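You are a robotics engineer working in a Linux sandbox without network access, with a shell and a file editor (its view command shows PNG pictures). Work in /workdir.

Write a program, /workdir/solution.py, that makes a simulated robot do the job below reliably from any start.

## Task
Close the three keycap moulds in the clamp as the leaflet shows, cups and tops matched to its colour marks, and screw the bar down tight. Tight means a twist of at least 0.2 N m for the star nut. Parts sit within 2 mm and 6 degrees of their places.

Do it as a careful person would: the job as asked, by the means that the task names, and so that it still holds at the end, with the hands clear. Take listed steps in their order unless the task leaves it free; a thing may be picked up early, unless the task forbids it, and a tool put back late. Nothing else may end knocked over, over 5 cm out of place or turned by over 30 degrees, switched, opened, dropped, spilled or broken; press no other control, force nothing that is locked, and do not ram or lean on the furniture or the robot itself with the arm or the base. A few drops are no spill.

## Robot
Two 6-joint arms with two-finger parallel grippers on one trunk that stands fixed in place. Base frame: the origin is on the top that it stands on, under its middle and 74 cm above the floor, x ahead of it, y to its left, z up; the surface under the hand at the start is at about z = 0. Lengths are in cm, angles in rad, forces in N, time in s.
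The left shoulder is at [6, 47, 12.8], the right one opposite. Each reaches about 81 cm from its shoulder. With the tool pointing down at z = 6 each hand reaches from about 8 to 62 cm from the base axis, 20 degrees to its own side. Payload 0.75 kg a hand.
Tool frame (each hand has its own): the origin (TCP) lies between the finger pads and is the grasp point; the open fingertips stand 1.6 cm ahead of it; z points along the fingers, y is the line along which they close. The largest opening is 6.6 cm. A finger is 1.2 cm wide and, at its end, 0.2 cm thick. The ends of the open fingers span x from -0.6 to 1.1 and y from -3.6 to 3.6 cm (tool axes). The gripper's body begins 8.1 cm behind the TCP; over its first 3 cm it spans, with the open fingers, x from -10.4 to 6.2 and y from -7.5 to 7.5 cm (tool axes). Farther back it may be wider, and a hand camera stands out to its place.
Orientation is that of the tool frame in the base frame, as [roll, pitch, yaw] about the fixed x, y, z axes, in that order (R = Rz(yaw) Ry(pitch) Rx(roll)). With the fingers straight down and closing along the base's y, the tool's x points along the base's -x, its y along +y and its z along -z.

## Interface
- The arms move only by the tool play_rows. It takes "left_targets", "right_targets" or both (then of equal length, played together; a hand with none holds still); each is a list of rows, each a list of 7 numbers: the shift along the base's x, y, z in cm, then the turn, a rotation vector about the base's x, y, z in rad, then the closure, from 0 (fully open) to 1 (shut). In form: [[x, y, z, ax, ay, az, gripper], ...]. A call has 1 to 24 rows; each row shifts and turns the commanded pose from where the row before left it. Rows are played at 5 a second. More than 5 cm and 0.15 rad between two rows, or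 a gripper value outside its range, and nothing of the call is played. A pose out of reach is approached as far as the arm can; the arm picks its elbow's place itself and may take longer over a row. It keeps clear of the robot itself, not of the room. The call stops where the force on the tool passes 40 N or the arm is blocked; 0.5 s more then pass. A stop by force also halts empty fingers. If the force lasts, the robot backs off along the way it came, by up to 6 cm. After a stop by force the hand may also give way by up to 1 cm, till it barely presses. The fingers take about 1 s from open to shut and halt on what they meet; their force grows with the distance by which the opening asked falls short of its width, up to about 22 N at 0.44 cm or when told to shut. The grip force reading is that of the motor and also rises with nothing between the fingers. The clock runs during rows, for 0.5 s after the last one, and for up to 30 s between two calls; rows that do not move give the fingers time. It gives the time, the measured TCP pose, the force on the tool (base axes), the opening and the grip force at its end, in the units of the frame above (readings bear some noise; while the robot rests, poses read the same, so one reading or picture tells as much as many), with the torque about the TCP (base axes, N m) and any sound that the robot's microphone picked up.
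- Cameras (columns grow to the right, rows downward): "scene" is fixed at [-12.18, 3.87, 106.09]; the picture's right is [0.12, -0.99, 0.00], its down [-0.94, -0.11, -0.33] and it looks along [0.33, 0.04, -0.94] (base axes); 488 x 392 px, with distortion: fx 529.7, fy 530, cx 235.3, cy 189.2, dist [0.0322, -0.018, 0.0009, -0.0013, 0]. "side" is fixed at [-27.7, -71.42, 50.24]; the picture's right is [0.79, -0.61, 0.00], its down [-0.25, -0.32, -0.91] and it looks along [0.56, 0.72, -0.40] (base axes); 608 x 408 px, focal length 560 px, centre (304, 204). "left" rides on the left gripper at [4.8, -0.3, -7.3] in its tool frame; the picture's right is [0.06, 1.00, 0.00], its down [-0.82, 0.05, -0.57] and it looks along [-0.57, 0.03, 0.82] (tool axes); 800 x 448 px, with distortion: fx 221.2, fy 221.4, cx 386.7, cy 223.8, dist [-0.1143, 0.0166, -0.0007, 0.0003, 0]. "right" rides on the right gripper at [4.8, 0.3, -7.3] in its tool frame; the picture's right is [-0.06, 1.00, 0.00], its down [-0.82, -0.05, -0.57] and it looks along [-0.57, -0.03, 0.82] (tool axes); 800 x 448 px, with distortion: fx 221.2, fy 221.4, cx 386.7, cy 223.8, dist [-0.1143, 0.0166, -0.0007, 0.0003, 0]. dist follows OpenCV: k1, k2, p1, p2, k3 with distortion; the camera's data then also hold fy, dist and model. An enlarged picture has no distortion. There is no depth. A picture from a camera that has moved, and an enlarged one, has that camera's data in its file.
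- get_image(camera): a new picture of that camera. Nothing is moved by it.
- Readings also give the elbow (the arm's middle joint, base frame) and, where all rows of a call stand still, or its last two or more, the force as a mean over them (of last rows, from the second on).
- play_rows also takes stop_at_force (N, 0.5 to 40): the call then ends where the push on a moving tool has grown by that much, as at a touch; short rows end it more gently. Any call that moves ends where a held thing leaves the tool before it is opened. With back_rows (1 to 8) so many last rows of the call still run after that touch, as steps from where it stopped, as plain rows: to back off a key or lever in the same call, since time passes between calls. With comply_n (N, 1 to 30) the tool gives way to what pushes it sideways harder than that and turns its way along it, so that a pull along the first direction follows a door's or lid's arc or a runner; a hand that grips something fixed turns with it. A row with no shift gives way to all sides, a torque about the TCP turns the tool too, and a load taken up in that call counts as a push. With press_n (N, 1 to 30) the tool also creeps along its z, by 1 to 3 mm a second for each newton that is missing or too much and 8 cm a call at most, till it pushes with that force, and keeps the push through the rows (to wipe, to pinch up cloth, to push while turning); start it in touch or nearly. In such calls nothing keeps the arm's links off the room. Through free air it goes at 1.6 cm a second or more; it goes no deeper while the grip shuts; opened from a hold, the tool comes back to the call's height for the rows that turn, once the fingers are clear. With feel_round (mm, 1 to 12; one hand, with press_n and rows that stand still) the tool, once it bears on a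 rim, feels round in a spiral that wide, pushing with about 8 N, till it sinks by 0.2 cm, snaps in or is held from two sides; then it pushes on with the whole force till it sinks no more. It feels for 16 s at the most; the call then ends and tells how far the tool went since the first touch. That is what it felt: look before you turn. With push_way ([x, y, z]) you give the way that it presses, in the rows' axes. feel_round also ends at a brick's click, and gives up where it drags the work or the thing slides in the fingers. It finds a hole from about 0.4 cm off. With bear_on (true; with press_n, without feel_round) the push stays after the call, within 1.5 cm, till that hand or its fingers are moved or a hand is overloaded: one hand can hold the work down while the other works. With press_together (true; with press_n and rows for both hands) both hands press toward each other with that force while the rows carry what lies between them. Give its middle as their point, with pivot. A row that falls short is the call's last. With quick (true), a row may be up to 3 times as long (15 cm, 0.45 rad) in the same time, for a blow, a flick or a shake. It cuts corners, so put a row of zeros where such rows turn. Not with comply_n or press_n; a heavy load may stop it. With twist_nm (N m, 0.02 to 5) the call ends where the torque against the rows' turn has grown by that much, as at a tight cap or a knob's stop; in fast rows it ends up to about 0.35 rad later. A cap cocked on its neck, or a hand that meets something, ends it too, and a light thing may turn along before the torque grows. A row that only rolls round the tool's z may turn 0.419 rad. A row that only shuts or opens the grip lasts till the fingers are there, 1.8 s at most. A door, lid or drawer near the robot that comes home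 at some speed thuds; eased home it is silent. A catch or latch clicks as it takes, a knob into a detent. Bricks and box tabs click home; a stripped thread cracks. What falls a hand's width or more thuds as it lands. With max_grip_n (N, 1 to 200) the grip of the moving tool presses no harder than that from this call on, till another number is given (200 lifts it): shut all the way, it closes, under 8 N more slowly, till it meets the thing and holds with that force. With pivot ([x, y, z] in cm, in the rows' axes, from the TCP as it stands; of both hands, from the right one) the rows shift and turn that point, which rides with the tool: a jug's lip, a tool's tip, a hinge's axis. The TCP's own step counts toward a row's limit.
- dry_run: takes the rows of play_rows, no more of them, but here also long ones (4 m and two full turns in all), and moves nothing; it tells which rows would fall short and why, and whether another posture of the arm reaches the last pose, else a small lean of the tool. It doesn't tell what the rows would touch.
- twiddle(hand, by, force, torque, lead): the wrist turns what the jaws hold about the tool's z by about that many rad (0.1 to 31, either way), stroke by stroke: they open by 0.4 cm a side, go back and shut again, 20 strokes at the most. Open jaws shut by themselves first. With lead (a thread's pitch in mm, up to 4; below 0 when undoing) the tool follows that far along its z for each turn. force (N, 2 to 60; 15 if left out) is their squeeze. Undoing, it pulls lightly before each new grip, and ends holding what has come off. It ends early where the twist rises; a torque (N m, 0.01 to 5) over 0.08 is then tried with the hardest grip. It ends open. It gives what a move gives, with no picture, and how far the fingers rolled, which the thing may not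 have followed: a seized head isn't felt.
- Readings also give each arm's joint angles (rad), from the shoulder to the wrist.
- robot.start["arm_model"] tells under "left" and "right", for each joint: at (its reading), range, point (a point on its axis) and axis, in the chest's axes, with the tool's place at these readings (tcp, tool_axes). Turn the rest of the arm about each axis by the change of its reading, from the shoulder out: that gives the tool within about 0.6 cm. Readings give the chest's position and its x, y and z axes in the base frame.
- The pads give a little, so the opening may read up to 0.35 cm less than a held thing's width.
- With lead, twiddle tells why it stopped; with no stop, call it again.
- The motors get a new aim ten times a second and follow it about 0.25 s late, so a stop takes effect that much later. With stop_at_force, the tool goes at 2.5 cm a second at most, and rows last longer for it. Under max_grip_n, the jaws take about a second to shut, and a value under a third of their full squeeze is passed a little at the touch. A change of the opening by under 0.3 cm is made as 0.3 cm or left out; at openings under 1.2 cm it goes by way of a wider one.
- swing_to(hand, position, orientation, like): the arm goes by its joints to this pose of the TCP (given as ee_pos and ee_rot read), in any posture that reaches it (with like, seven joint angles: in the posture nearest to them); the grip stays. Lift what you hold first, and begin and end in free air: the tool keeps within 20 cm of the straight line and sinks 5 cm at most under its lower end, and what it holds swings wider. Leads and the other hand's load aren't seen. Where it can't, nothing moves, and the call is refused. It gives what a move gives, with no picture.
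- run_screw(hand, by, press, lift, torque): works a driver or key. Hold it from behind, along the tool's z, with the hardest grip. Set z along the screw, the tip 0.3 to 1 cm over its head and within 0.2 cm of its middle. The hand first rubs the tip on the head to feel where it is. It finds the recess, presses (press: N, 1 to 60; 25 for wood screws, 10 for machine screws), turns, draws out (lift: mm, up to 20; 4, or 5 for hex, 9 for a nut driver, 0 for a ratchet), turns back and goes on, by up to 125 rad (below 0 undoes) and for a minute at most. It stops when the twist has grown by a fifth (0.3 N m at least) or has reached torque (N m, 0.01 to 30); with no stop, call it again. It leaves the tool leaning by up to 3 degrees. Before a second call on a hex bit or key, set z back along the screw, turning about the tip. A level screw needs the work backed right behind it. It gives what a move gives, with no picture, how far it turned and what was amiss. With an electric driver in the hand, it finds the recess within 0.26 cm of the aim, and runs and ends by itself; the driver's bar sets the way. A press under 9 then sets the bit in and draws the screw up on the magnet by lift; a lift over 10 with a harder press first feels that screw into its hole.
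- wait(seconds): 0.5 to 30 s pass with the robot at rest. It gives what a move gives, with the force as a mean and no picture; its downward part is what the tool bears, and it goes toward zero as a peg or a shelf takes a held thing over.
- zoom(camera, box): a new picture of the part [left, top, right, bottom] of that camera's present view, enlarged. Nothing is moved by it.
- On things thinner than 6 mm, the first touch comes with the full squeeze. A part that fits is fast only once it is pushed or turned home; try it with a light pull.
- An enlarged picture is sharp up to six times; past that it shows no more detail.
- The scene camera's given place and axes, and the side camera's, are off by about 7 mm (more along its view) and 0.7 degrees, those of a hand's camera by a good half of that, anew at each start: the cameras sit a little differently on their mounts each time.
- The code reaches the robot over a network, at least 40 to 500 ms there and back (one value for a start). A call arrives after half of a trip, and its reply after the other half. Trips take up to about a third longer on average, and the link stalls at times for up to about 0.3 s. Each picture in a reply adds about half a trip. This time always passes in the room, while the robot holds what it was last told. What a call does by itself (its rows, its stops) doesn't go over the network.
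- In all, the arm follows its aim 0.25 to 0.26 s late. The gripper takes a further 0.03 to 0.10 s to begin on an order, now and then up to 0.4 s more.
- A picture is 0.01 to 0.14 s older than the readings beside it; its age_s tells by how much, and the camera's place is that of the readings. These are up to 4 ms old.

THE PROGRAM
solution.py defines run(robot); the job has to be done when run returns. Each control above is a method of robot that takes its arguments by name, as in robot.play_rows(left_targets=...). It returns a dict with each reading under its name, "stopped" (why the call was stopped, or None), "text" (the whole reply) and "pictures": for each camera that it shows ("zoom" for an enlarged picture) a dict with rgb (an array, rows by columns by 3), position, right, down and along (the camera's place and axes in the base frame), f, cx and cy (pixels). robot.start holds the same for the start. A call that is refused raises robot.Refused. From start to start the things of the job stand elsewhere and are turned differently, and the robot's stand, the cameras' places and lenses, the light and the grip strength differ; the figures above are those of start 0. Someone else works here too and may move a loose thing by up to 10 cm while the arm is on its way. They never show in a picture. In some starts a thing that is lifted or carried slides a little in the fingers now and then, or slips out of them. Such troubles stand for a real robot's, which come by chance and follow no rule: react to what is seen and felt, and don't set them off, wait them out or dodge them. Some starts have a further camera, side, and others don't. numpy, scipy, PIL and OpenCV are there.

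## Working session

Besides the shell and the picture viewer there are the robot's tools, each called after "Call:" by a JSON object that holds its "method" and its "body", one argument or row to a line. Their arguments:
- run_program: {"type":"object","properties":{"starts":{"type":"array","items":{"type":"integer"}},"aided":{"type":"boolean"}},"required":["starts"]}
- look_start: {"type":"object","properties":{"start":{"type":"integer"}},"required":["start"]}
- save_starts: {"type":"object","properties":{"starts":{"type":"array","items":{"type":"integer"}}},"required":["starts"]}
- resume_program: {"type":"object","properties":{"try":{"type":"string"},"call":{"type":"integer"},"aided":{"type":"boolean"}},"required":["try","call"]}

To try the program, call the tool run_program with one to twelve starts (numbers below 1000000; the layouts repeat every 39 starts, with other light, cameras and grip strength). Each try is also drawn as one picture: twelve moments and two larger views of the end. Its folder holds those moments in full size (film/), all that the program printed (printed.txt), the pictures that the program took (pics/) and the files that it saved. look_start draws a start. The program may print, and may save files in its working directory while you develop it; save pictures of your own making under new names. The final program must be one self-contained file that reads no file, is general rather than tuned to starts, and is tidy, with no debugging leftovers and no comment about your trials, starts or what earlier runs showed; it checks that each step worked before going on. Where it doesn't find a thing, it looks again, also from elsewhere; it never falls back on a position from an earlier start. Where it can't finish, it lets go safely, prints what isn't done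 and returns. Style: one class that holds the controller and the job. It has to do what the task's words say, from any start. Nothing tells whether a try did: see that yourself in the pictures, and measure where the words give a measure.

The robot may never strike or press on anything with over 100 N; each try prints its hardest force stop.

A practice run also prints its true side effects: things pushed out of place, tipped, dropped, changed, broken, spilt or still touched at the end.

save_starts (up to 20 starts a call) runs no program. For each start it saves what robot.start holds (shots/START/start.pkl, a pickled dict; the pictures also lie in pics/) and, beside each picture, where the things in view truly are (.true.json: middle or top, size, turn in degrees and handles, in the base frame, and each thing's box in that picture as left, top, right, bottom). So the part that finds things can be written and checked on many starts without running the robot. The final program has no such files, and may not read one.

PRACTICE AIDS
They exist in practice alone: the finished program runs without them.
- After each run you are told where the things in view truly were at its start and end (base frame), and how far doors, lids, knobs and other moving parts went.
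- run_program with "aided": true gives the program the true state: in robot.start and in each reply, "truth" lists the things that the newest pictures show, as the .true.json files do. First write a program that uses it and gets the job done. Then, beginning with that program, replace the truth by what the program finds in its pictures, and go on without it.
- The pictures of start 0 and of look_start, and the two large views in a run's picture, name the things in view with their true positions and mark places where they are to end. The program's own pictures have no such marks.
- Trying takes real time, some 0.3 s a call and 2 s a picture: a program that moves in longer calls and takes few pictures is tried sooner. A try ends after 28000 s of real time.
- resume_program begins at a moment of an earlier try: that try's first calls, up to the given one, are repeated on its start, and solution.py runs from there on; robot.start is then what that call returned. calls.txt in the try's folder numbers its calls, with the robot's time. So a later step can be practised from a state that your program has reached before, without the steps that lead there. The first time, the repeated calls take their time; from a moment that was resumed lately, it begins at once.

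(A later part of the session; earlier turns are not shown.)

Call:
{"method": "run_program", "body": {
  "starts": [165,166,168,169,170,171,172,173,175,176,178,180]
}}

```text
start 165: the program ran to its end; ended at 1707 s after 1222 calls; force stops 0; side effects: none; picture: runs/081_start165/film.png
truly, at the start (base frame, cm): mould clamp middle [25.0, 0.0, 3.5], turned -90.0 degrees; mould cup middle [22.2, 21.5, 1.4], turned -127.0 degrees; mould cup middle [29.6, 35.1, 1.4], turned -96.0 degrees; mould cup middle [29.8, 22.6, 1.4], turned 148.0 degrees; stem core middle [17.4, 29.3, 1.2], turned 131.0 degrees; stem core middle [42.4, -9.6, 1.2], turned -84.0 degrees; stem core middle [15.5, -0.8, 1.2], turned 139.0 degrees; mould top middle [39.5, -35.2, 0.8], turned -90.0 degrees; mould top middle [13.8, -9.6, 0.8], turned -161.0 degrees; mould top middle [7.9, -17.3, 0.8], turned 105.0 degrees; pressure bar middle [32.2, -3.4, 0.5], turned -89.0 degrees; star nut middle [13.5, 5.1, 0.7], turned -58.0 degrees; star nut middle [12.5, -23.5, 0.7], turned 36.0 degrees; mould leaflet middle [48.7, 15.0, 13.3], turned -89.0 degrees; green t-shirt middle [69.7, -30.0, 0.2], its own corners (two of the hem, then the upper outer ends) [[87.9, -16.5, 0.2], [87.9, -43.4, 0.5], [60.9, -50.9, 0.3], [60.9, -9.1, 0.3]], the middle of its top edge [53.6, -30.0, 0.2], 100% lying open; volume knob middle [34.2, 45.1, 0.8], turned -90.0 degrees
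truly, at the end (base frame, cm): mould clamp middle [23.8, 0.0, 3.5], turned -94.0 degrees; mould cup middle [23.8, 0.0, 2.2], turned -94.0 degrees; mould cup middle [23.4, -6.0, 2.2], turned 86.0 degrees; mould cup middle [24.3, 6.0, 2.2], turned 86.0 degrees; stem core middle [24.3, 6.0, 3.1], turned 86.0 degrees; stem core middle [23.8, 0.0, 3.1], turned 86.0 degrees; stem core middle [23.4, -6.0, 3.1], turned 176.0 degrees; mould top middle [23.4, -5.9, 3.8], turned -94.0 degrees; mould top middle [24.3, 6.0, 3.8], turned 86.0 degrees; mould top middle [23.8, 0.0, 3.8], turned -94.0 degrees; pressure bar middle [23.9, -0.1, 5.1], turned -94.0 degrees; star nut middle [24.6, 10.1, 6.2], turned 112.0 degrees; star nut middle [23.1, -10.2, 6.2], turned 23.0 degrees; pad switch middle [19.8, 54.7, 0.8], turned -91.0 degrees; pad switch middle [24.6, 54.7, 0.8], turned -84.0 degrees; pad switch middle [19.8, 59.5, 0.8], turned -96.0 degrees
The moulds are closed and both nuts are tight.

start 166: the program ran to its end; ended at 1754 s after 1243 calls; force stops 0; side effects: none; picture: runs/081_start166/film.png
truly, at the start (base frame, cm): mould clamp middle [25.1, -2.6, 3.5], turned -81.0 degrees; mould cup middle [12.6, -0.6, 1.4], turned 26.0 degrees; mould cup middle [24.0, 23.5, 1.4], turned -7.0 degrees; mould cup middle [33.2, 13.7, 1.4], turned -61.0 degrees; stem core middle [18.5, 25.3, 1.2], turned -131.0 degrees; stem core middle [32.5, -26.2, 1.2], turned -44.0 degrees; stem core middle [21.5, -18.6, 1.2], turned 171.0 degrees; mould top middle [4.8, -20.2, 0.8], turned 84.0 degrees; mould top middle [5.6, -10.7, 0.8], turned -121.0 degrees; mould top middle [13.6, 10.7, 0.8], turned -128.0 degrees; pressure bar middle [34.2, -3.1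, 0.5], turned -93.0 degrees; star nut middle [5.4, 22.2, 0.7], turned 59.0 degrees; star nut middle [41.8, -32.7, 0.7], turned -109.0 degrees; mould leaflet middle [49.3, 21.2, 13.3], turned -92.0 degrees; green t-shirt middle [69.7, -30.0, 0.2], its own corners (two of the hem, then the upper outer ends) [[87.9, -16.5, 0.2], [87.9, -43.4, 0.5], [60.9, -50.9, 0.3], [60.9, -9.1, 0.3]], the middle of its top edge [53.6, -30.0, 0.2], 100% lying open; volume knob middle [34.2, 45.1, 0.8], turned -90.0 degrees
truly, at the end (base frame, cm): mould clamp middle [24.3, -2.9, 3.5], turned -85.0 degrees; mould cup middle [24.3, -2.8, 2.2], turned 95.0 degrees; mould cup middle [24.7, -8.8, 2.2], turned 95.0 degrees; mould cup middle [23.7, 3.1, 2.2], turned -85.0 degrees; stem core middle [23.7, 3.1, 3.1], turned -175.0 degrees; stem core middle [24.7, -8.9, 3.1], turned 5.0 degrees; stem core middle [24.3, -2.9, 3.1], turned -175.0 degrees; mould top middle [24.7, -8.9, 3.8], turned 95.0 degrees; mould top middle [23.7, 3.1, 3.8], turned 95.0 degrees; mould top middle [24.3, -2.9, 3.8], turned 95.0 degrees; pressure bar middle [24.4, -2.9, 5.1], turned -85.0 degrees; star nut middle [23.4, 7.3, 6.2], turned -37.0 degrees; star nut middle [25.1, -13.0, 6.2], turned -72.0 degrees; pad switch middle [24.6, 54.7, 0.8], turned -84.0 degrees; pad switch middle [19.8, 54.7, 0.8], turned -91.0 degrees; pad switch middle [24.6, 59.5, 0.8], turned -89.0 degrees
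Trying again: the cup is not where it was.
The moulds are closed and both nuts are tight.

start 168: the program ran to its end; ended at 1891 s after 1468 calls; force stops 0; side effects: none; picture: runs/081_start168/film.png
truly, at the start (base frame, cm): mould clamp middle [19.9, -9.3, 3.5], turned 90.0 degrees; mould cup middle [12.3, 20.1, 1.4], turned -154.0 degrees; mould cup middle [8.3, -6.8, 1.4], turned -122.0 degrees; mould cup middle [20.5, 13.0, 1.4], turned 171.0 degrees; stem core middle [35.1, -31.7, 1.2], turned 59.0 degrees; stem core middle [11.3, -34.9, 1.2], turned -171.0 degrees; stem core middle [41.2, -24.8, 1.2], turned 77.0 degrees; mould top middle [49.4, -24.1, 0.8], turned -117.0 degrees; mould top middle [23.0, -48.0, 0.8], turned -54.0 degrees; mould top middle [28.9, -27.3, 0.8], turned -83.0 degrees; pressure bar middle [27.9, -8.2, 0.5], turned -91.0 degrees; star nut middle [28.4, 16.3, 0.7], turned 57.0 degrees; star nut middle [15.7, -26.9, 0.7], turned -79.0 degrees; pad keycap middle [34.2, 44.7, 0.6], turned -87.0 degrees; pad keycap middle [34.2, 49.5, 0.6], turned -94.0 degrees; pad keycap middle [34.2, 39.9, 0.6], turned -93.0 degrees
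truly, at the end (base frame, cm): mould clamp middle [19.2, -8.7, 3.5], turned 89.0 degrees; mould cup middle [19.3, -8.7, 2.2], turned 89.0 degrees; mould cup middle [19.3, -2.7, 2.2], turned 89.0 degrees; mould cup middle [19.1, -14.7, 2.2], turned -91.0 degrees; stem core middle [19.3, -8.7, 3.1], turned 89.0 degrees; stem core middle [19.3, -2.7, 3.1], turned -91.0 degrees; mould top middle [19.3, -2.7, 3.8], turned 89.0 degrees; mould top middle [19.1, -14.7, 3.8], turned -91.0 degrees; mould top middle [19.3, -8.7, 3.8], turned -91.0 degrees; pressure bar middle [19.3, -8.8, 5.1], turned -91.0 degrees; star nut middle [19.5, 1.5, 6.3], turned -108.0 degrees; star nut middle [19.0, -18.9, 6.2], turned -75.0 degrees; thumb nut middle [19.8, 59.0, 0.5], turned -90.0 degrees; pad switch middle [24.6, 49.5, 0.8], turned -89.0 degrees; pad switch middle [19.8, 49.5, 0.8], turned -96.0 degrees; macro pad case middle [27.0, 63.0, 1.7], turned -90.0 degrees
The moulds are closed and both nuts are tight.

start 169: the program ran to its end; ended at 1644 s after 1283 calls; force stops 0; side effects: none; picture: runs/081_start169/film.png
truly, at the start (base frame, cm): mould clamp middle [26.1, -1.2, 3.5], turned -88.0 degrees; mould cup middle [18.3, 30.2, 1.4], turned 48.0 degrees; mould cup middle [21.9, 20.1, 1.4], turned 94.0 degrees; mould cup middle [28.2, 26.2, 1.4], turned 93.0 degrees; stem core middle [11.3, -9.6, 1.2], turned 46.0 degrees; stem core middle [41.7, -17.3, 1.2], turned -178.0 degrees; stem core middle [7.6, -5.0, 1.2], turned -104.0 degrees; mould top middle [28.0, -39.5, 0.8], turned 110.0 degrees; mould top middle [32.1, -27.0, 0.8], turned 132.0 degrees; mould top middle [20.2, -20.5, 0.8], turned 139.0 degrees; pressure bar middle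 [33.8, 4.5, 0.5], turned -87.0 degrees; star nut middle [11.7, 14.8, 0.7], turned -136.0 degrees; star nut middle [35.9, -12.4, 0.7], turned 62.0 degrees; mould leaflet middle [48.8, 18.6, 13.3], turned -94.0 degrees; volume knob middle [34.2, 45.1, 0.8], turned -90.0 degrees; pad keycap middle [29.4, 45.1, 0.6], turned -88.0 degrees
truly, at the end (base frame, cm): mould clamp middle [24.3, -0.8, 3.5], turned -92.0 degrees; mould cup middle [24.3, -0.8, 2.2], turned 88.0 degrees; mould cup middle [24.1, -6.8, 2.2], turned 88.0 degrees; mould cup middle [24.5, 5.2, 2.2], turned 88.0 degrees; stem core middle [24.2, -6.8, 3.1], turned 88.0 degrees; stem core middle [24.3, -0.8, 3.1], turned -92.0 degrees; stem core middle [24.5, 5.1, 3.1], turned -2.0 degrees; mould top middle [24.2, -6.8, 3.8], turned 88.0 degrees; mould top middle [24.5, 5.1, 3.8], turned 88.0 degrees; mould top middle [24.3, -0.8, 3.8], turned 88.0 degrees; pressure bar middle [24.4, -0.9, 5.1], turned -92.0 degrees; star nut middle [24.7, 9.4, 6.2], turned -152.0 degrees; star nut middle [24.0, -11.0, 6.2], turned -18.0 degrees; pad switch middle [24.6, 54.7, 0.8], turned -84.0 degrees; pad switch middle [19.8, 54.7, 0.8], turned -91.0 degrees; pad switch middle [24.6, 59.5, 0.8], turned -89.0 degrees
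Trying again: the cup is not where it was.
Trying again: the fingers have not got round the core.
Trying again: the clamp is not where it was.
The moulds are closed and both nuts are tight.

start 170: the program ran to its end; ended at 1418 s after 1119 calls; force stops 0; side effects: none; picture: runs/081_start170/film.png
truly, at the start (base frame, cm): mould clamp middle [26.2, 7.2, 3.5], turned -93.0 degrees; mould cup middle [14.2, -3.8, 1.4], turned -27.0 degrees; mould cup middle [30.0, 34.6, 1.4], turned 36.0 degrees; mould cup middle [18.7, 27.9, 1.4], turned -142.0 degrees; stem core middle [12.1, 17.4, 1.2], turned 50.0 degrees; stem core middle [28.9, 25.1, 1.2], turned 16.0 degrees; stem core middle [25.0, -10.0, 1.2], turned -144.0 degrees; mould top middle [29.0, -27.8, 0.8], turned 64.0 degrees; mould top middle [19.1, -18.3, 0.8], turned -27.0 degrees; mould top middle [30.1, -16.4, 0.8], turned -53.0 degrees; pressure bar middle [34.3, 11.6, 0.5], turned -91.0 degrees; star nut middle [24.7, 42.8, 0.7], turned -14.0 degrees; star nut middle [42.0, -4.7, 0.7], turned 78.0 degrees; mould leaflet middle [49.1, 31.9, 13.3], turned -86.0 degrees; volume knob middle [34.2, 55.1, 0.8], turned -90.0 degrees; pad keycap middle [29.4, 55.1, 0.6], turned -88.0 degrees
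truly, at the end (base frame, cm): mould clamp middle [25.6, 7.0, 3.5], turned -96.0 degrees; mould cup middle [25.7, 7.0, 2.2], turned -96.0 degrees; mould cup middle [25.1, 1.0, 2.2], turned 84.0 degrees; mould cup middle [26.2, 13.0, 2.2], turned -96.0 degrees; stem core middle [26.2, 12.9, 3.1], turned -6.0 degrees; stem core middle [25.7, 7.0, 3.1], turned -6.0 degrees; stem core middle [25.1, 0.9, 3.1], turned -96.0 degrees; mould top middle [25.1, 0.9, 3.8], turned 84.0 degrees; mould top middle [26.3, 12.9, 3.8], turned -96.0 degrees; mould top middle [25.7, 7.0, 3.8], turned -96.0 degrees; pressure bar middle [25.7, 6.9, 5.1], turned -96.0 degrees; star nut middle [26.7, 17.1, 6.2], turned -95.0 degrees; star nut middle [24.6, -3.2, 6.2], turned 28.0 degrees; pad switch middle [19.8, 55.1, 0.8], turned -94.0 degrees; pad switch middle [19.8, 59.9, 0.8], turned -86.0 degrees; pad switch middle [24.6, 59.9, 0.8], turned -92.0 degrees
The moulds are closed and both nuts are tight.

start 171: the program ran to its end; ended at 1500 s after 1169 calls; force stops 0; side effects: none; picture: runs/081_start171/film.png
truly, at the start (base frame, cm): mould clamp middle [22.6, -2.7, 3.5], turned -78.0 degrees; mould cup middle [12.1, 10.2, 1.4], turned -135.0 degrees; mould cup middle [24.1, 33.7, 1.4], turned 105.0 degrees; mould cup middle [6.2, 20.3, 1.4], turned 176.0 degrees; stem core middle [38.0, -10.0, 1.2], turned -32.0 degrees; stem core middle [50.1, -10.3, 1.2], turned 72.0 degrees; stem core middle [44.8, -12.3, 1.2], turned -3.0 degrees; mould top middle [28.1, -21.0, 0.8], turned -136.0 degrees; mould top middle [11.0, -11.0, 0.8], turned -78.0 degrees; mould top middle [49.5, -29.2, 0.8], turned -72.0 degrees; pressure bar middle [32.6, -2.5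, 0.5], turned 94.0 degrees; star nut middle [32.1, 36.5, 0.7], turned 88.0 degrees; star nut middle [33.6, -30.4, 0.7], turned 102.0 degrees; mould leaflet middle [49.7, 16.2, 13.3], turned -95.0 degrees; green t-shirt middle [69.7, -30.0, 0.2], its own corners (two of the hem, then the upper outer ends) [[87.9, -16.5, 0.2], [87.9, -43.4, 0.5], [60.9, -50.9, 0.3], [60.9, -9.1, 0.3]], the middle of its top edge [53.6, -30.0, 0.2], 100% lying open
truly, at the end (base frame, cm): mould clamp middle [22.2, -2.3, 3.5], turned -80.0 degrees; mould cup middle [22.2, -2.3, 2.2], turned 100.0 degrees; mould cup middle [23.2, -8.2, 2.2], turned 100.0 degrees; mould cup middle [21.2, 3.6, 2.2], turned 100.0 degrees; stem core middle [21.2, 3.5, 3.1], turned 100.0 degrees; stem core middle [23.2, -8.2, 3.1], turned -80.0 degrees; stem core middle [22.2, -2.4, 3.1], turned -170.0 degrees; mould top middle [23.3, -8.2, 3.8], turned -80.0 degrees; mould top middle [21.2, 3.5, 3.8], turned -80.0 degrees; mould top middle [22.2, -2.4, 3.8], turned -80.0 degrees; pressure bar middle [22.2, -2.4, 5.1], turned 100.0 degrees; star nut middle [20.4, 7.7, 6.2], turned 100.0 degrees; star nut middle [23.9, -12.4, 6.2], turned 81.0 degrees; pad switch middle [24.6, 54.7, 0.8], turned -84.0 degrees; pad switch middle [19.8, 54.7, 0.8], turned -91.0 degrees; pad switch middle [24.6, 59.5, 0.8], turned -89.0 degrees
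The moulds are closed and both nuts are tight.

start 172: the program ran to its end; ended at 1766 s after 1237 calls; force stops 0; side effects: none; picture: runs/081_start172/film.png
truly, at the start (base frame, cm): mould clamp middle [26.2, 8.6, 3.5], turned -87.0 degrees; mould cup middle [21.5, 25.1, 1.4], turned -95.0 degrees; mould cup middle [9.3, 24.2, 1.4], turned -76.0 degrees; mould cup middle [27.9, 32.3, 1.4], turned 36.0 degrees; stem core middle [18.2, 4.9, 1.2], turned 36.0 degrees; stem core middle [20.5, 30.1, 1.2], turned 90.0 degrees; stem core middle [17.3, 37.4, 1.2], turned -87.0 degrees; mould top middle [32.7, -13.3, 0.8], turned -155.0 degrees; mould top middle [16.5, 17.7, 0.8], turned 148.0 degrees; mould top middle [39.3, -24.4, 0.8], turned 89.0 degrees; pressure bar middle [33.5, 10.0, 0.5], turned -90.0 degrees; star nut middle [27.5, 44.6, 0.7], turned -176.0 degrees; star nut middle [10.9, -3.1, 0.7], turned 107.0 degrees; mould leaflet middle [49.0, 28.0, 13.3], turned -94.0 degrees; pad keycap middle [29.4, 55.1, 0.6], turned -88.0 degrees; volume knob middle [34.2, 55.1, 0.8], turned -90.0 degrees
truly, at the end (base frame, cm): mould clamp middle [24.7, 7.7, 3.5], turned -94.0 degrees; mould cup middle [24.7, 7.7, 2.2], turned -94.0 degrees; mould cup middle [24.3, 1.7, 2.2], turned -94.0 degrees; mould cup middle [25.1, 13.7, 2.2], turned -94.0 degrees; stem core middle [24.7, 7.7, 3.1], turned -4.0 degrees; stem core middle [24.2, 1.7, 3.1], turned 86.0 degrees; stem core middle [25.1, 13.7, 3.1], turned 176.0 degrees; mould top middle [24.2, 1.7, 3.8], turned 86.0 degrees; mould top middle [25.1, 13.7, 3.8], turned 86.0 degrees; mould top middle [24.7, 7.7, 3.8], turned 86.0 degrees; pressure bar middle [24.8, 7.6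, 5.1], turned -94.0 degrees; star nut middle [25.4, 17.9, 6.2], turned -18.0 degrees; star nut middle [24.0, -2.5, 6.2], turned 116.0 degrees; pad switch middle [19.8, 55.1, 0.8], turned -94.0 degrees; pad switch middle [19.8, 59.9, 0.8], turned -86.0 degrees; pad switch middle [24.6, 59.9, 0.8], turned -92.0 degrees
Trying again: the core is not where it was.
The moulds are closed and both nuts are tight.

start 173: the program ran to its end; ended at 1707 s after 1192 calls; force stops 0; side effects: none; picture: runs/081_start173/film.png
truly, at the start (base frame, cm): mould clamp middle [22.8, -1.7, 3.5], turned -89.0 degrees; mould cup middle [29.9, 31.4, 1.4], turned -43.0 degrees; mould cup middle [12.6, -2.2, 1.4], turned 44.0 degrees; mould cup middle [26.1, 16.4, 1.4], turned -126.0 degrees; stem core middle [34.0, 20.1, 1.2], turned -21.0 degrees; stem core middle [49.0, -3.5, 1.2], turned -53.0 degrees; stem core middle [37.2, -18.5, 1.2], turned -35.0 degrees; mould top middle [23.8, -30.9, 0.8], turned -136.0 degrees; mould top middle [30.4, -19.7, 0.8], turned 120.0 degrees; mould top middle [43.3, -26.3, 0.8], turned 4.0 degrees; pressure bar middle [33.3, -0.6, 0.5], turned -86.0 degrees; star nut middle [17.5, 13.8, 0.7], turned -84.0 degrees; star nut middle [6.6, -13.9, 0.7], turned 78.0 degrees; mould leaflet middle [47.2, 22.5, 13.3], turned -89.0 degrees
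truly, at the end (base frame, cm): mould clamp middle [21.9, -1.0, 3.5], turned -88.0 degrees; mould cup middle [21.9, -1.0, 2.2], turned -88.0 degrees; mould cup middle [22.1, -7.0, 2.2], turned 92.0 degrees; mould cup middle [21.7, 5.0, 2.2], turned -88.0 degrees; stem core middle [21.7, 5.0, 3.1], turned 2.0 degrees; stem core middle [22.1, -7.0, 3.1], turned 92.0 degrees; stem core middle [21.9, -1.0, 3.1], turned 2.0 degrees; mould top middle [22.2, -6.9, 3.8], turned -88.0 degrees; mould top middle [21.7, 5.0, 3.8], turned -88.0 degrees; mould top middle [21.9, -1.0, 3.8], turned 92.0 degrees; pressure bar middle [21.9, -0.9, 5.1], turned -88.0 degrees; star nut middle [21.6, 9.2, 6.2], turned -154.0 degrees; star nut middle [22.2, -11.2, 6.3], turned -12.0 degrees; pad switch middle [19.8, 54.7, 0.8], turned -91.0 degrees; pad switch middle [24.6, 54.7, 0.8], turned -84.0 degrees; pad switch middle [19.8, 59.5, 0.8], turned -96.0 degrees
The moulds are closed and both nuts are tight.

start 175: the program ran to its end; ended at 1576 s after 1135 calls; force stops 0; side effects: none; picture: runs/081_start175/film.png
truly, at the start (base frame, cm): mould clamp middle [24.6, 4.1, 3.5], turned -96.0 degrees; mould cup middle [14.4, 11.9, 1.4], turned -129.0 degrees; mould cup middle [27.4, 23.3, 1.4], turned -175.0 degrees; mould cup middle [13.8, 24.2, 1.4], turned -55.0 degrees; stem core middle [26.7, -10.6, 1.2], turned 6.0 degrees; stem core middle [10.9, -6.2, 1.2], turned -55.0 degrees; stem core middle [33.1, -7.7, 1.2], turned 179.0 degrees; mould top middle [17.0, -18.4, 0.8], turned 106.0 degrees; mould top middle [8.5, 4.6, 0.8], turned -159.0 degrees; mould top middle [32.3, -25.9, 0.8], turned 17.0 degrees; pressure bar middle [33.9, 7.4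, 0.5], turned -84.0 degrees; star nut middle [30.2, -15.6, 0.7], turned 179.0 degrees; star nut middle [23.6, -30.4, 0.7], turned -169.0 degrees; mould leaflet middle [49.2, 23.4, 13.3], turned -88.0 degrees; volume knob middle [34.2, 45.1, 0.8], turned -90.0 degrees; pad keycap middle [29.4, 45.1, 0.6], turned -88.0 degrees
truly, at the end (base frame, cm): mould clamp middle [23.7, 4.1, 3.5], turned -98.0 degrees; mould cup middle [23.7, 4.1, 2.2], turned 82.0 degrees; mould cup middle [22.9, -1.9, 2.2], turned 82.0 degrees; mould cup middle [24.5, 10.0, 2.2], turned -98.0 degrees; stem core middle [22.9, -1.9, 3.1], turned -8.0 degrees; stem core middle [24.5, 10.0, 3.1], turned -98.0 degrees; stem core middle [23.7, 4.0, 3.1], turned 172.0 degrees; mould top middle [22.9, -1.9, 3.8], turned 82.0 degrees; mould top middle [24.5, 10.0, 3.8], turned 82.0 degrees; mould top middle [23.7, 4.0, 3.8], turned 82.0 degrees; pressure bar middle [23.7, 4.0, 5.1], turned -98.0 degrees; star nut middle [22.3, -6.0, 6.2], turned 138.0 degrees; star nut middle [25.1, 14.2, 6.2], turned 11.0 degrees; pad switch middle [19.8, 54.7, 0.8], turned -91.0 degrees; pad switch middle [24.6, 54.7, 0.8], turned -84.0 degrees; pad switch middle [19.8, 59.5, 0.8], turned -96.0 degrees
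The moulds are closed and both nuts are tight.

start 176: the program ran to its end; ended at 1551 s after 1213 calls; force stops 0; side effects: none; picture: runs/081_start176/film.png
truly, at the start (base frame, cm): mould clamp middle [24.9, -8.1, 3.5], turned -83.0 degrees; mould cup middle [25.7, 19.9, 1.4], turned -163.0 degrees; mould cup middle [24.9, 9.5, 1.4], turned 53.0 degrees; mould cup middle [17.3, 8.6, 1.4], turned -11.0 degrees; stem core middle [10.8, -20.5, 1.2], turned 116.0 degrees; stem core middle [6.0, -12.6, 1.2], turned 125.0 degrees; stem core middle [34.2, -37.2, 1.2], turned 136.0 degrees; mould top middle [47.0, -27.3, 0.8], turned 5.0 degrees; mould top middle [13.4, -9.7, 0.8], turned -155.0 degrees; mould top middle [20.9, -30.0, 0.8], turned -62.0 degrees; pressure bar middle [34.1, -3.8, 0.5], turned -86.0 degrees; star nut middle [12.8, 16.9, 0.7], turned 136.0 degrees; star nut middle [42.0, -20.5, 0.7], turned 135.0 degrees; mould leaflet middle [51.1, 9.9, 13.3], turned -85.0 degrees
truly, at the end (base frame, cm): mould clamp middle [24.2, -7.5, 3.5], turned -84.0 degrees; mould cup middle [24.2, -7.5, 2.2], turned -84.0 degrees; mould cup middle [24.8, -13.4, 2.2], turned 96.0 degrees; mould cup middle [23.6, -1.5, 2.2], turned -84.0 degrees; stem core middle [24.3, -7.5, 3.1], turned -174.0 degrees; stem core middle [24.9, -13.4, 3.1], turned -84.0 degrees; stem core middle [23.6, -1.5, 3.1], turned -174.0 degrees; mould top middle [24.8, -13.4, 3.8], turned 96.0 degrees; mould top middle [23.6, -1.5, 3.8], turned -84.0 degrees; mould top middle [24.2, -7.5, 3.8], turned -84.0 degrees; pressure bar middle [24.2, -7.4, 5.1], turned -84.0 degrees; star nut middle [23.2, 2.7, 6.2], turned 88.0 degrees; star nut middle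 [25.3, -17.6, 6.3], turned 163.0 degrees; pad switch middle [24.6, 54.5, 0.8], turned -89.0 degrees; pad switch middle [19.8, 54.5, 0.8], turned -96.0 degrees; pad switch middle [24.6, 49.7, 0.8], turned -84.0 degrees
The moulds are closed and both nuts are tight.

start 178: the program ran to its end; ended at 1963 s after 1283 calls; force stops 0; side effects: none; picture: runs/081_start178/film.png
truly, at the start (base frame, cm): mould clamp middle [23.5, 10.6, 3.5], turned -85.0 degrees; mould cup middle [33.4, 27.9, 1.4], turned -54.0 degrees; mould cup middle [22.0, 40.1, 1.4], turned 7.0 degrees; mould cup middle [2.8, 13.5, 1.4], turned 152.0 degrees; stem core middle [27.0, -4.7, 1.2], turned -108.0 degrees; stem core middle [7.6, -0.4, 1.2], turned -7.0 degrees; stem core middle [43.6, 0.9, 1.2], turned 138.0 degrees; mould top middle [14.1, 6.7, 0.8], turned 5.0 degrees; mould top middle [16.5, -6.2, 0.8], turned 100.0 degrees; mould top middle [26.0, -17.9, 0.8], turned 105.0 degrees; pressure bar middle [32.4, 9.7, 0.5], turned -91.0 degrees; star nut middle [12.3, 34.4, 0.7], turned -141.0 degrees; star nut middle [37.0, -5.0, 0.7], turned -169.0 degrees; mould leaflet middle [49.2, 26.5, 13.3], turned -92.0 degrees; green t-shirt middle [69.6, -20.0, 0.2], its own corners (two of the hem, then the upper outer ends) [[87.9, -6.5, 0.2], [87.8, -33.4, 0.5], [60.9, -40.9, 0.3], [60.9, 0.9, 0.3]], the middle of its top edge [53.6, -20.0, 0.2], 100% lying open; volume knob middle [34.2, 55.1, 0.8], turned -90.0 degrees
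truly, at the end (base frame, cm): mould clamp middle [23.2, 10.6, 3.5], turned -87.0 degrees; mould cup middle [23.2, 10.6, 2.2], turned 93.0 degrees; mould cup middle [23.5, 4.6, 2.2], turned -87.0 degrees; mould cup middle [23.0, 16.6, 2.2], turned 93.0 degrees; stem core middle [23.6, 4.6, 3.1], turned 93.0 degrees; stem core middle [23.0, 16.6, 3.1], turned -87.0 degrees; stem core middle [23.2, 10.5, 3.1], turned -177.0 degrees; mould top middle [23.6, 4.6, 3.8], turned -87.0 degrees; mould top middle [23.0, 16.6, 3.8], turned 93.0 degrees; mould top middle [23.2, 10.5, 3.8], turned 93.0 degrees; pressure bar middle [23.3, 10.5, 5.1], turned -87.0 degrees; star nut middle [22.7, 20.8, 6.2], turned 152.0 degrees; star nut middle [23.7, 0.4, 6.2], turned -154.0 degrees; pad switch middle [19.8, 55.1, 0.8], turned -94.0 degrees; pad switch middle [24.6, 59.9, 0.8], turned -92.0 degrees; pad switch middle [19.8, 59.9, 0.8], turned -86.0 degrees
Trying again: the cup is not where it was.
The moulds are closed and both nuts are tight.

start 180: the program ran to its end; ended at 1180 s after 749 calls; force stops 0; side effects: none; picture: runs/081_start180/film.png
truly, at the start (base frame, cm): mould clamp middle [26.6, 1.6, 3.5], turned -95.0 degrees; mould cup middle [8.1, -9.9, 1.4], turned 27.0 degrees; mould cup middle [28.5, 33.5, 1.4], turned -159.0 degrees; mould cup middle [9.1, 1.9, 1.4], turned -170.0 degrees; stem core middle [37.9, 1.5, 1.2], turned -16.0 degrees; stem core middle [18.3, 11.5, 1.2], turned -50.0 degrees; stem core middle [9.5, -24.4, 1.2], turned -27.0 degrees; mould top middle [20.6, 21.1, 0.8], turned -8.0 degrees; mould top middle [46.5, -14.4, 0.8], turned -111.0 degrees; mould top middle [11.0, -32.6, 0.8], turned -114.0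 degrees; pressure bar middle [39.7, -29.7, 0.5], turned 148.0 degrees; star nut middle [37.6, 24.8, 0.7], turned -38.0 degrees; star nut middle [15.1, -0.3, 0.7], turned -67.0 degrees; volume knob middle [34.2, 45.1, 0.8], turned -90.0 degrees; pad keycap middle [34.2, 49.9, 0.6], turned -93.0 degrees; pad keycap middle [34.2, 54.7, 0.6], turned -87.0 degrees
truly, at the end (base frame, cm): mould clamp middle [30.1, -3.5, 3.5], turned -71.0 degrees; mould cup middle [30.1, -3.4, 2.2], turned 109.0 degrees; mould cup middle [32.3, -9.5, 2.8], turned -78.0 degrees; mould cup middle [28.2, 2.3, 2.2], turned 109.0 degrees; stem core middle [28.2, 2.3, 3.1], turned 109.0 degrees; stem core middle [30.0, -3.4, 3.1], turned -71.0 degrees; stem core middle [32.1, -9.4, 3.7], turned 14.0 degrees; mould top middle [32.0, -9.2, 4.4], turned 101.0 degrees; mould top middle [28.2, 2.3, 3.8], turned 109.0 degrees; mould top middle [30.1, -3.4, 3.8], turned -71.0 degrees; pressure bar middle [27.4, -4.0, 5.0], turned -87.0 degrees; star nut middle [37.6, 24.8, 0.7], turned -38.0 degrees; star nut middle [15.1, -0.3, 0.7], turned -67.0 degrees; pad switch middle [19.8, 54.7, 0.8], turned -91.0 degrees; pad switch middle [24.6, 54.7, 0.8], turned -84.0 degrees; pad switch middle [19.8, 59.5, 0.8], turned -96.0 degrees
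Trying again: the fingers have not got round the cup.
Trying again: the bar is not in the right hand.
Giving up: a bar is nowhere to be seen.
Not done: a bar is not in its place; a nut is not in its place; a nut is not in its place; a nut is not known to be tight; a nut is not known to be tight.
```

View /workdir/runs/081_start180/film.png

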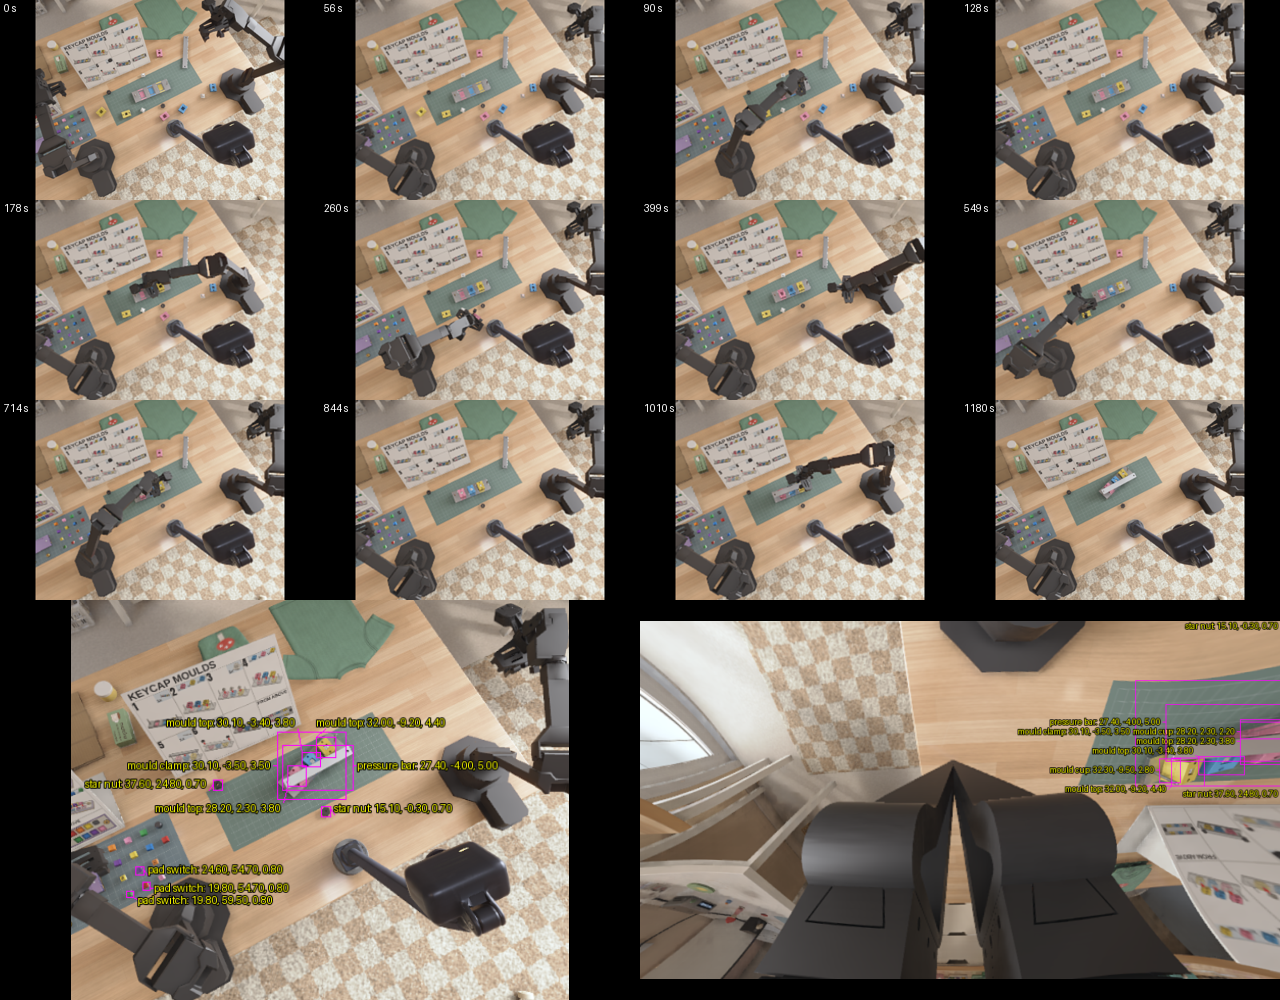

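```bash
cd /workdir && ls runs/081_start180 && ls runs/081_start180/film && ls runs/081_start180/pics | wc -l && cat runs/081_start180/printed.txt && head -30 runs/081_start180/calls.txt | cut -c1-200
```

```text
calls.txt
film
film.png
pics
printed.txt
solution.py
00_0s.png
01_56s.png
02_90s.png
03_128s.png
04_178s.png
05_260s.png
06_399s.png
07_549s.png
08_714s.png
09_844s.png
10_1010s.png
11_1180s.png
346
Trying again: the fingers have not got round the cup.
Trying again: the bar is not in the right hand.
Giving up: a bar is nowhere to be seen.
Not done: a bar is not in its place; a nut is not in its place; a nut is not in its place; a nut is not known to be tight; a nut is not known to be tight.
1 2.5 s play_rows
2 3.5 s play_rows
3 4.7 s play_rows
4 5.0 s zoom
5 8.7 s play_rows
6 9.6 s play_rows
7 10.8 s play_rows
8 11.1 s zoom
9 11.7 s zoom
10 12.1 s zoom
11 12.6 s zoom
12 13.0 s zoom
13 13.4 s zoom
14 13.9 s zoom
15 14.3 s zoom
16 14.7 s zoom
17 15.2 s zoom
18 15.6 s zoom
19 16.0 s zoom
20 16.4 s zoom
21 16.9 s zoom
22 17.3 s zoom
23 17.8 s zoom
24 33.9 s play_rows
25 35.1 s play_rows
26 35.4 s zoom
27 41.3 s play_rows
28 42.5 s play_rows
29 43.7 s play_rows
30 48.5 s play_rows
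```

```bash
cd /workdir && awk '$2>840' runs/081_start180/calls.txt | cut -c1-160 | awk '{printf "%s | ", $0} END{print ""}' | fold -w 4000; ls runs/081_start180/pics | tail -80 | tr '\n' ' '
```

```text
556 843.8 s play_rows | 557 845.2 s play_rows | 558 848.8 s play_rows | 559 850.0 s play_rows | 560 851.4 s play_rows | 561 851.6 s zoom | 562 853.7 s play_rows | 563 855.3 s play_rows | 564 856.7 s play_rows | 565 857.0 s zoom | 566 858.4 s play_rows | 567 859.6 s play_rows | 568 860.8 s play_rows | 569 862.0 s play_rows | 570 863.2 s play_rows | 571 864.4 s play_rows | 572 865.6 s play_rows | 573 866.8 s play_rows | 574 868.4 s play_rows | 575 870.0 s play_rows | 576 870.2 s zoom | 577 870.7 s zoom | 578 871.1 s zoom | 579 879.2 s play_rows | 580 880.4 s play_rows | 581 880.7 s zoom | 582 881.1 s zoom | 583 881.6 s zoom | 584 886.2 s zoom | 585 886.7 s zoom | 586 888.9 s play_rows | 587 890.1 s play_rows | 588 891.3 s play_rows | 589 891.6 s zoom | 590 892.0 s zoom | 591 892.5 s zoom | 592 893.7 s zoom | 593 894.1 s zoom | 594 896.1 s play_rows | 595 897.3 s play_rows | 596 898.5 s play_rows | 597 899.7 s play_rows | 598 900.9 s play_rows | 599 902.1 s play_rows | 600 903.3 s play_rows | 601 904.5 s play_rows | 602 905.7 s play_rows | 603 906.9 s play_rows | 604 908.1 s play_rows | 605 908.4 s zoom | 606 908.8 s zoom | 607 909.3 s zoom | 608 914.4 s play_rows | 609 915.6 s play_rows | 610 916.8 s play_rows | 611 917.1 s zoom | 612 917.5 s zoom | 613 918.0 s zoom | 614 928.6 s play_rows | 615 929.8 s play_rows | 616 931.0 s play_rows | 617 932.1 s play_rows | 618 932.4 s zoom | 619 932.9 s zoom | 620 933.3 s zoom | 621 948.3 s play_rows | 622 949.5 s play_rows | 623 950.7 s play_rows | 624 951.9 s play_rows | 625 952.1 s zoom | 626 952.6 s zoom | 627 953.0 s zoom | 628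 970.9 s play_rows | 629 972.1 s play_rows | 630 972.4 s zoom | 631 972.8 s zoom | 632 973.3 s zoom | 633 990.6 s play_rows | 634 991.8 s play_rows | 635 992.1 s zoom | 636 992.5 s zoom | 637 992.9 s zoom | 638 1010.2 s play_rows | 639 1011.4 s play_rows | 640 1013.7 s play_rows | 641 1015.2 s play_rows | 642 1016.8 s play_rows | 643 1017.1 s zoom | 644 1020.4 s play_rows | 645 1021.6 s play_rows | 646 1022.8 s play_rows | 647 1023.1 s zoom | 648 1026.7 s play_rows | 649 1028.2 s play_rows | 650 1029.6 s play_rows | 651 1030.8 s play_rows | 652 1032.0 s play_rows | 653 1032.3 s zoom | 654 1034.8 s play_rows | 655 1036.0 s play_rows | 656 1037.2 s play_rows | 657 1038.4 s play_rows | 658 1039.6 s play_rows | 659 1040.8 s play_rows | 660 1042.4 s play_rows | 661 1044.0 s play_rows | 662 1044.2 s zoom | 663 1044.7 s zoom | 664 1045.1 s zoom | 665 1051.3 s play_rows | 666 1055.7 s play_rows | 667 1056.0 s zoom | 668 1056.5 s zoom | 669 1056.9 s zoom | 670 1057.3 s zoom | 671 1057.8 s zoom | 672 1058.2 s zoom | 673 1058.6 s zoom | 674 1059.0 s zoom | 675 1059.5 s zoom | 676 1059.9 s zoom | 677 1060.3 s zoom | 678 1060.8 s zoom | 679 1061.2 s zoom | 680 1061.6 s zoom | 681 1062.1 s zoom | 682 1068.2 s play_rows | 683 1069.4 s play_rows | 684 1069.7 s zoom | 685 1071.9 s play_rows | 686 1073.1 s play_rows | 687 1073.4 s zoom | 688 1077.6 s play_rows | 689 1078.8 s play_rows | 690 1082.7 s play_rows | 691 1083.8 s play_rows | 692 1084.2 s zoom | 693 1088.7 s play_rows | 694 1089.8 s play_rows | 695 1095.5 s play_rows | 696 1097.5 s play_rows | 697 1098.7 s play_rows | 698 1099.0 s zoom | 699 1102.7 s play_rows | 700 1103.8 s play_rows | 701 1104.1 s zoom | 702 1108.8 s play_rows | 703 1110.0 s play_rows | 704 1111.2 s play_rows | 705 1116.8 s play_rows | 706 1118.8 s play_rows |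 707 1120.0 s play_rows | 708 1120.3 s zoom | 709 1124.1 s play_rows | 710 1125.3 s play_rows | 711 1125.5 s zoom | 712 1130.4 s play_rows | 713 1131.6 s play_rows | 714 1132.8 s play_rows | 715 1135.0 s play_rows | 716 1135.3 s zoom | 717 1139.8 s play_rows | 718 1140.1 s zoom | 719 1145.8 s play_rows | 720 1147.0 s play_rows | 721 1147.3 s zoom | 722 1150.5 s play_rows | 723 1151.7 s play_rows | 724 1153.9 s play_rows | 725 1154.2 s zoom | 726 1158.9 s play_rows | 727 1160.1 s play_rows | 728 1161.3 s play_rows | 729 1161.6 s zoom | 730 1167.3 s play_rows | 731 1168.5 s play_rows | 732 1168.8 s
 zoom | 733 1172.1 s play_rows | 734 1173.3 s play_rows | 735 1173.6 s zoom | 736 1174.1 s zoom | 737 1174.5 s zoom | 738 1174.9 s zoom | 739 1175.3 s zoom | 740 1175.8 s zoom | 741 1176.2 s zoom | 742 1176.7 s zoom | 743 1177.1 s zoom | 744 1177.5 s zoom | 745 1178.0 s zoom | 746 1178.4 s zoom | 747 1178.8 s zoom | 748 1179.2 s zoom | 749 1179.7 s zoom | 
725_zoom.json 725_zoom.png 726_zoom.json 726_zoom.png 727_zoom.json 727_zoom.png 728_zoom.json 728_zoom.png 729_zoom.json 729_zoom.png 730_zoom.json 730_zoom.png 731_zoom.json 731_zoom.png 732_zoom.json 732_zoom.png 733_zoom.json 733_zoom.png 734_zoom.json 734_zoom.png 735_zoom.json 735_zoom.png 736_zoom.json 736_zoom.png 740_zoom.json 740_zoom.png 743_zoom.json 743_zoom.png 748_zoom.json 748_zoom.png 754_zoom.json 754_zoom.png 757_zoom.json 757_zoom.png 764_zoom.json 764_zoom.png 768_zoom.json 768_zoom.png 773_zoom.json 773_zoom.png 775_zoom.json 775_zoom.png 778_zoom.json 778_zoom.png 782_zoom.json 782_zoom.png 786_zoom.json 786_zoom.png 789_zoom.json 789_zoom.png 792_zoom.json 792_zoom.png 793_zoom.json 793_zoom.png 794_zoom.json 794_zoom.png 795_zoom.json 795_zoom.png 796_zoom.json 796_zoom.png 797_zoom.json 797_zoom.png 798_zoom.json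 798_zoom.png 799_zoom.json 799_zoom.png 800_zoom.json 800_zoom.png 801_zoom.json 801_zoom.png 802_zoom.json 802_zoom.png 803_zoom.json 803_zoom.png 804_zoom.json 804_zoom.png 805_zoom.json 805_zoom.png 806_zoom.json 806_zoom.png 
```

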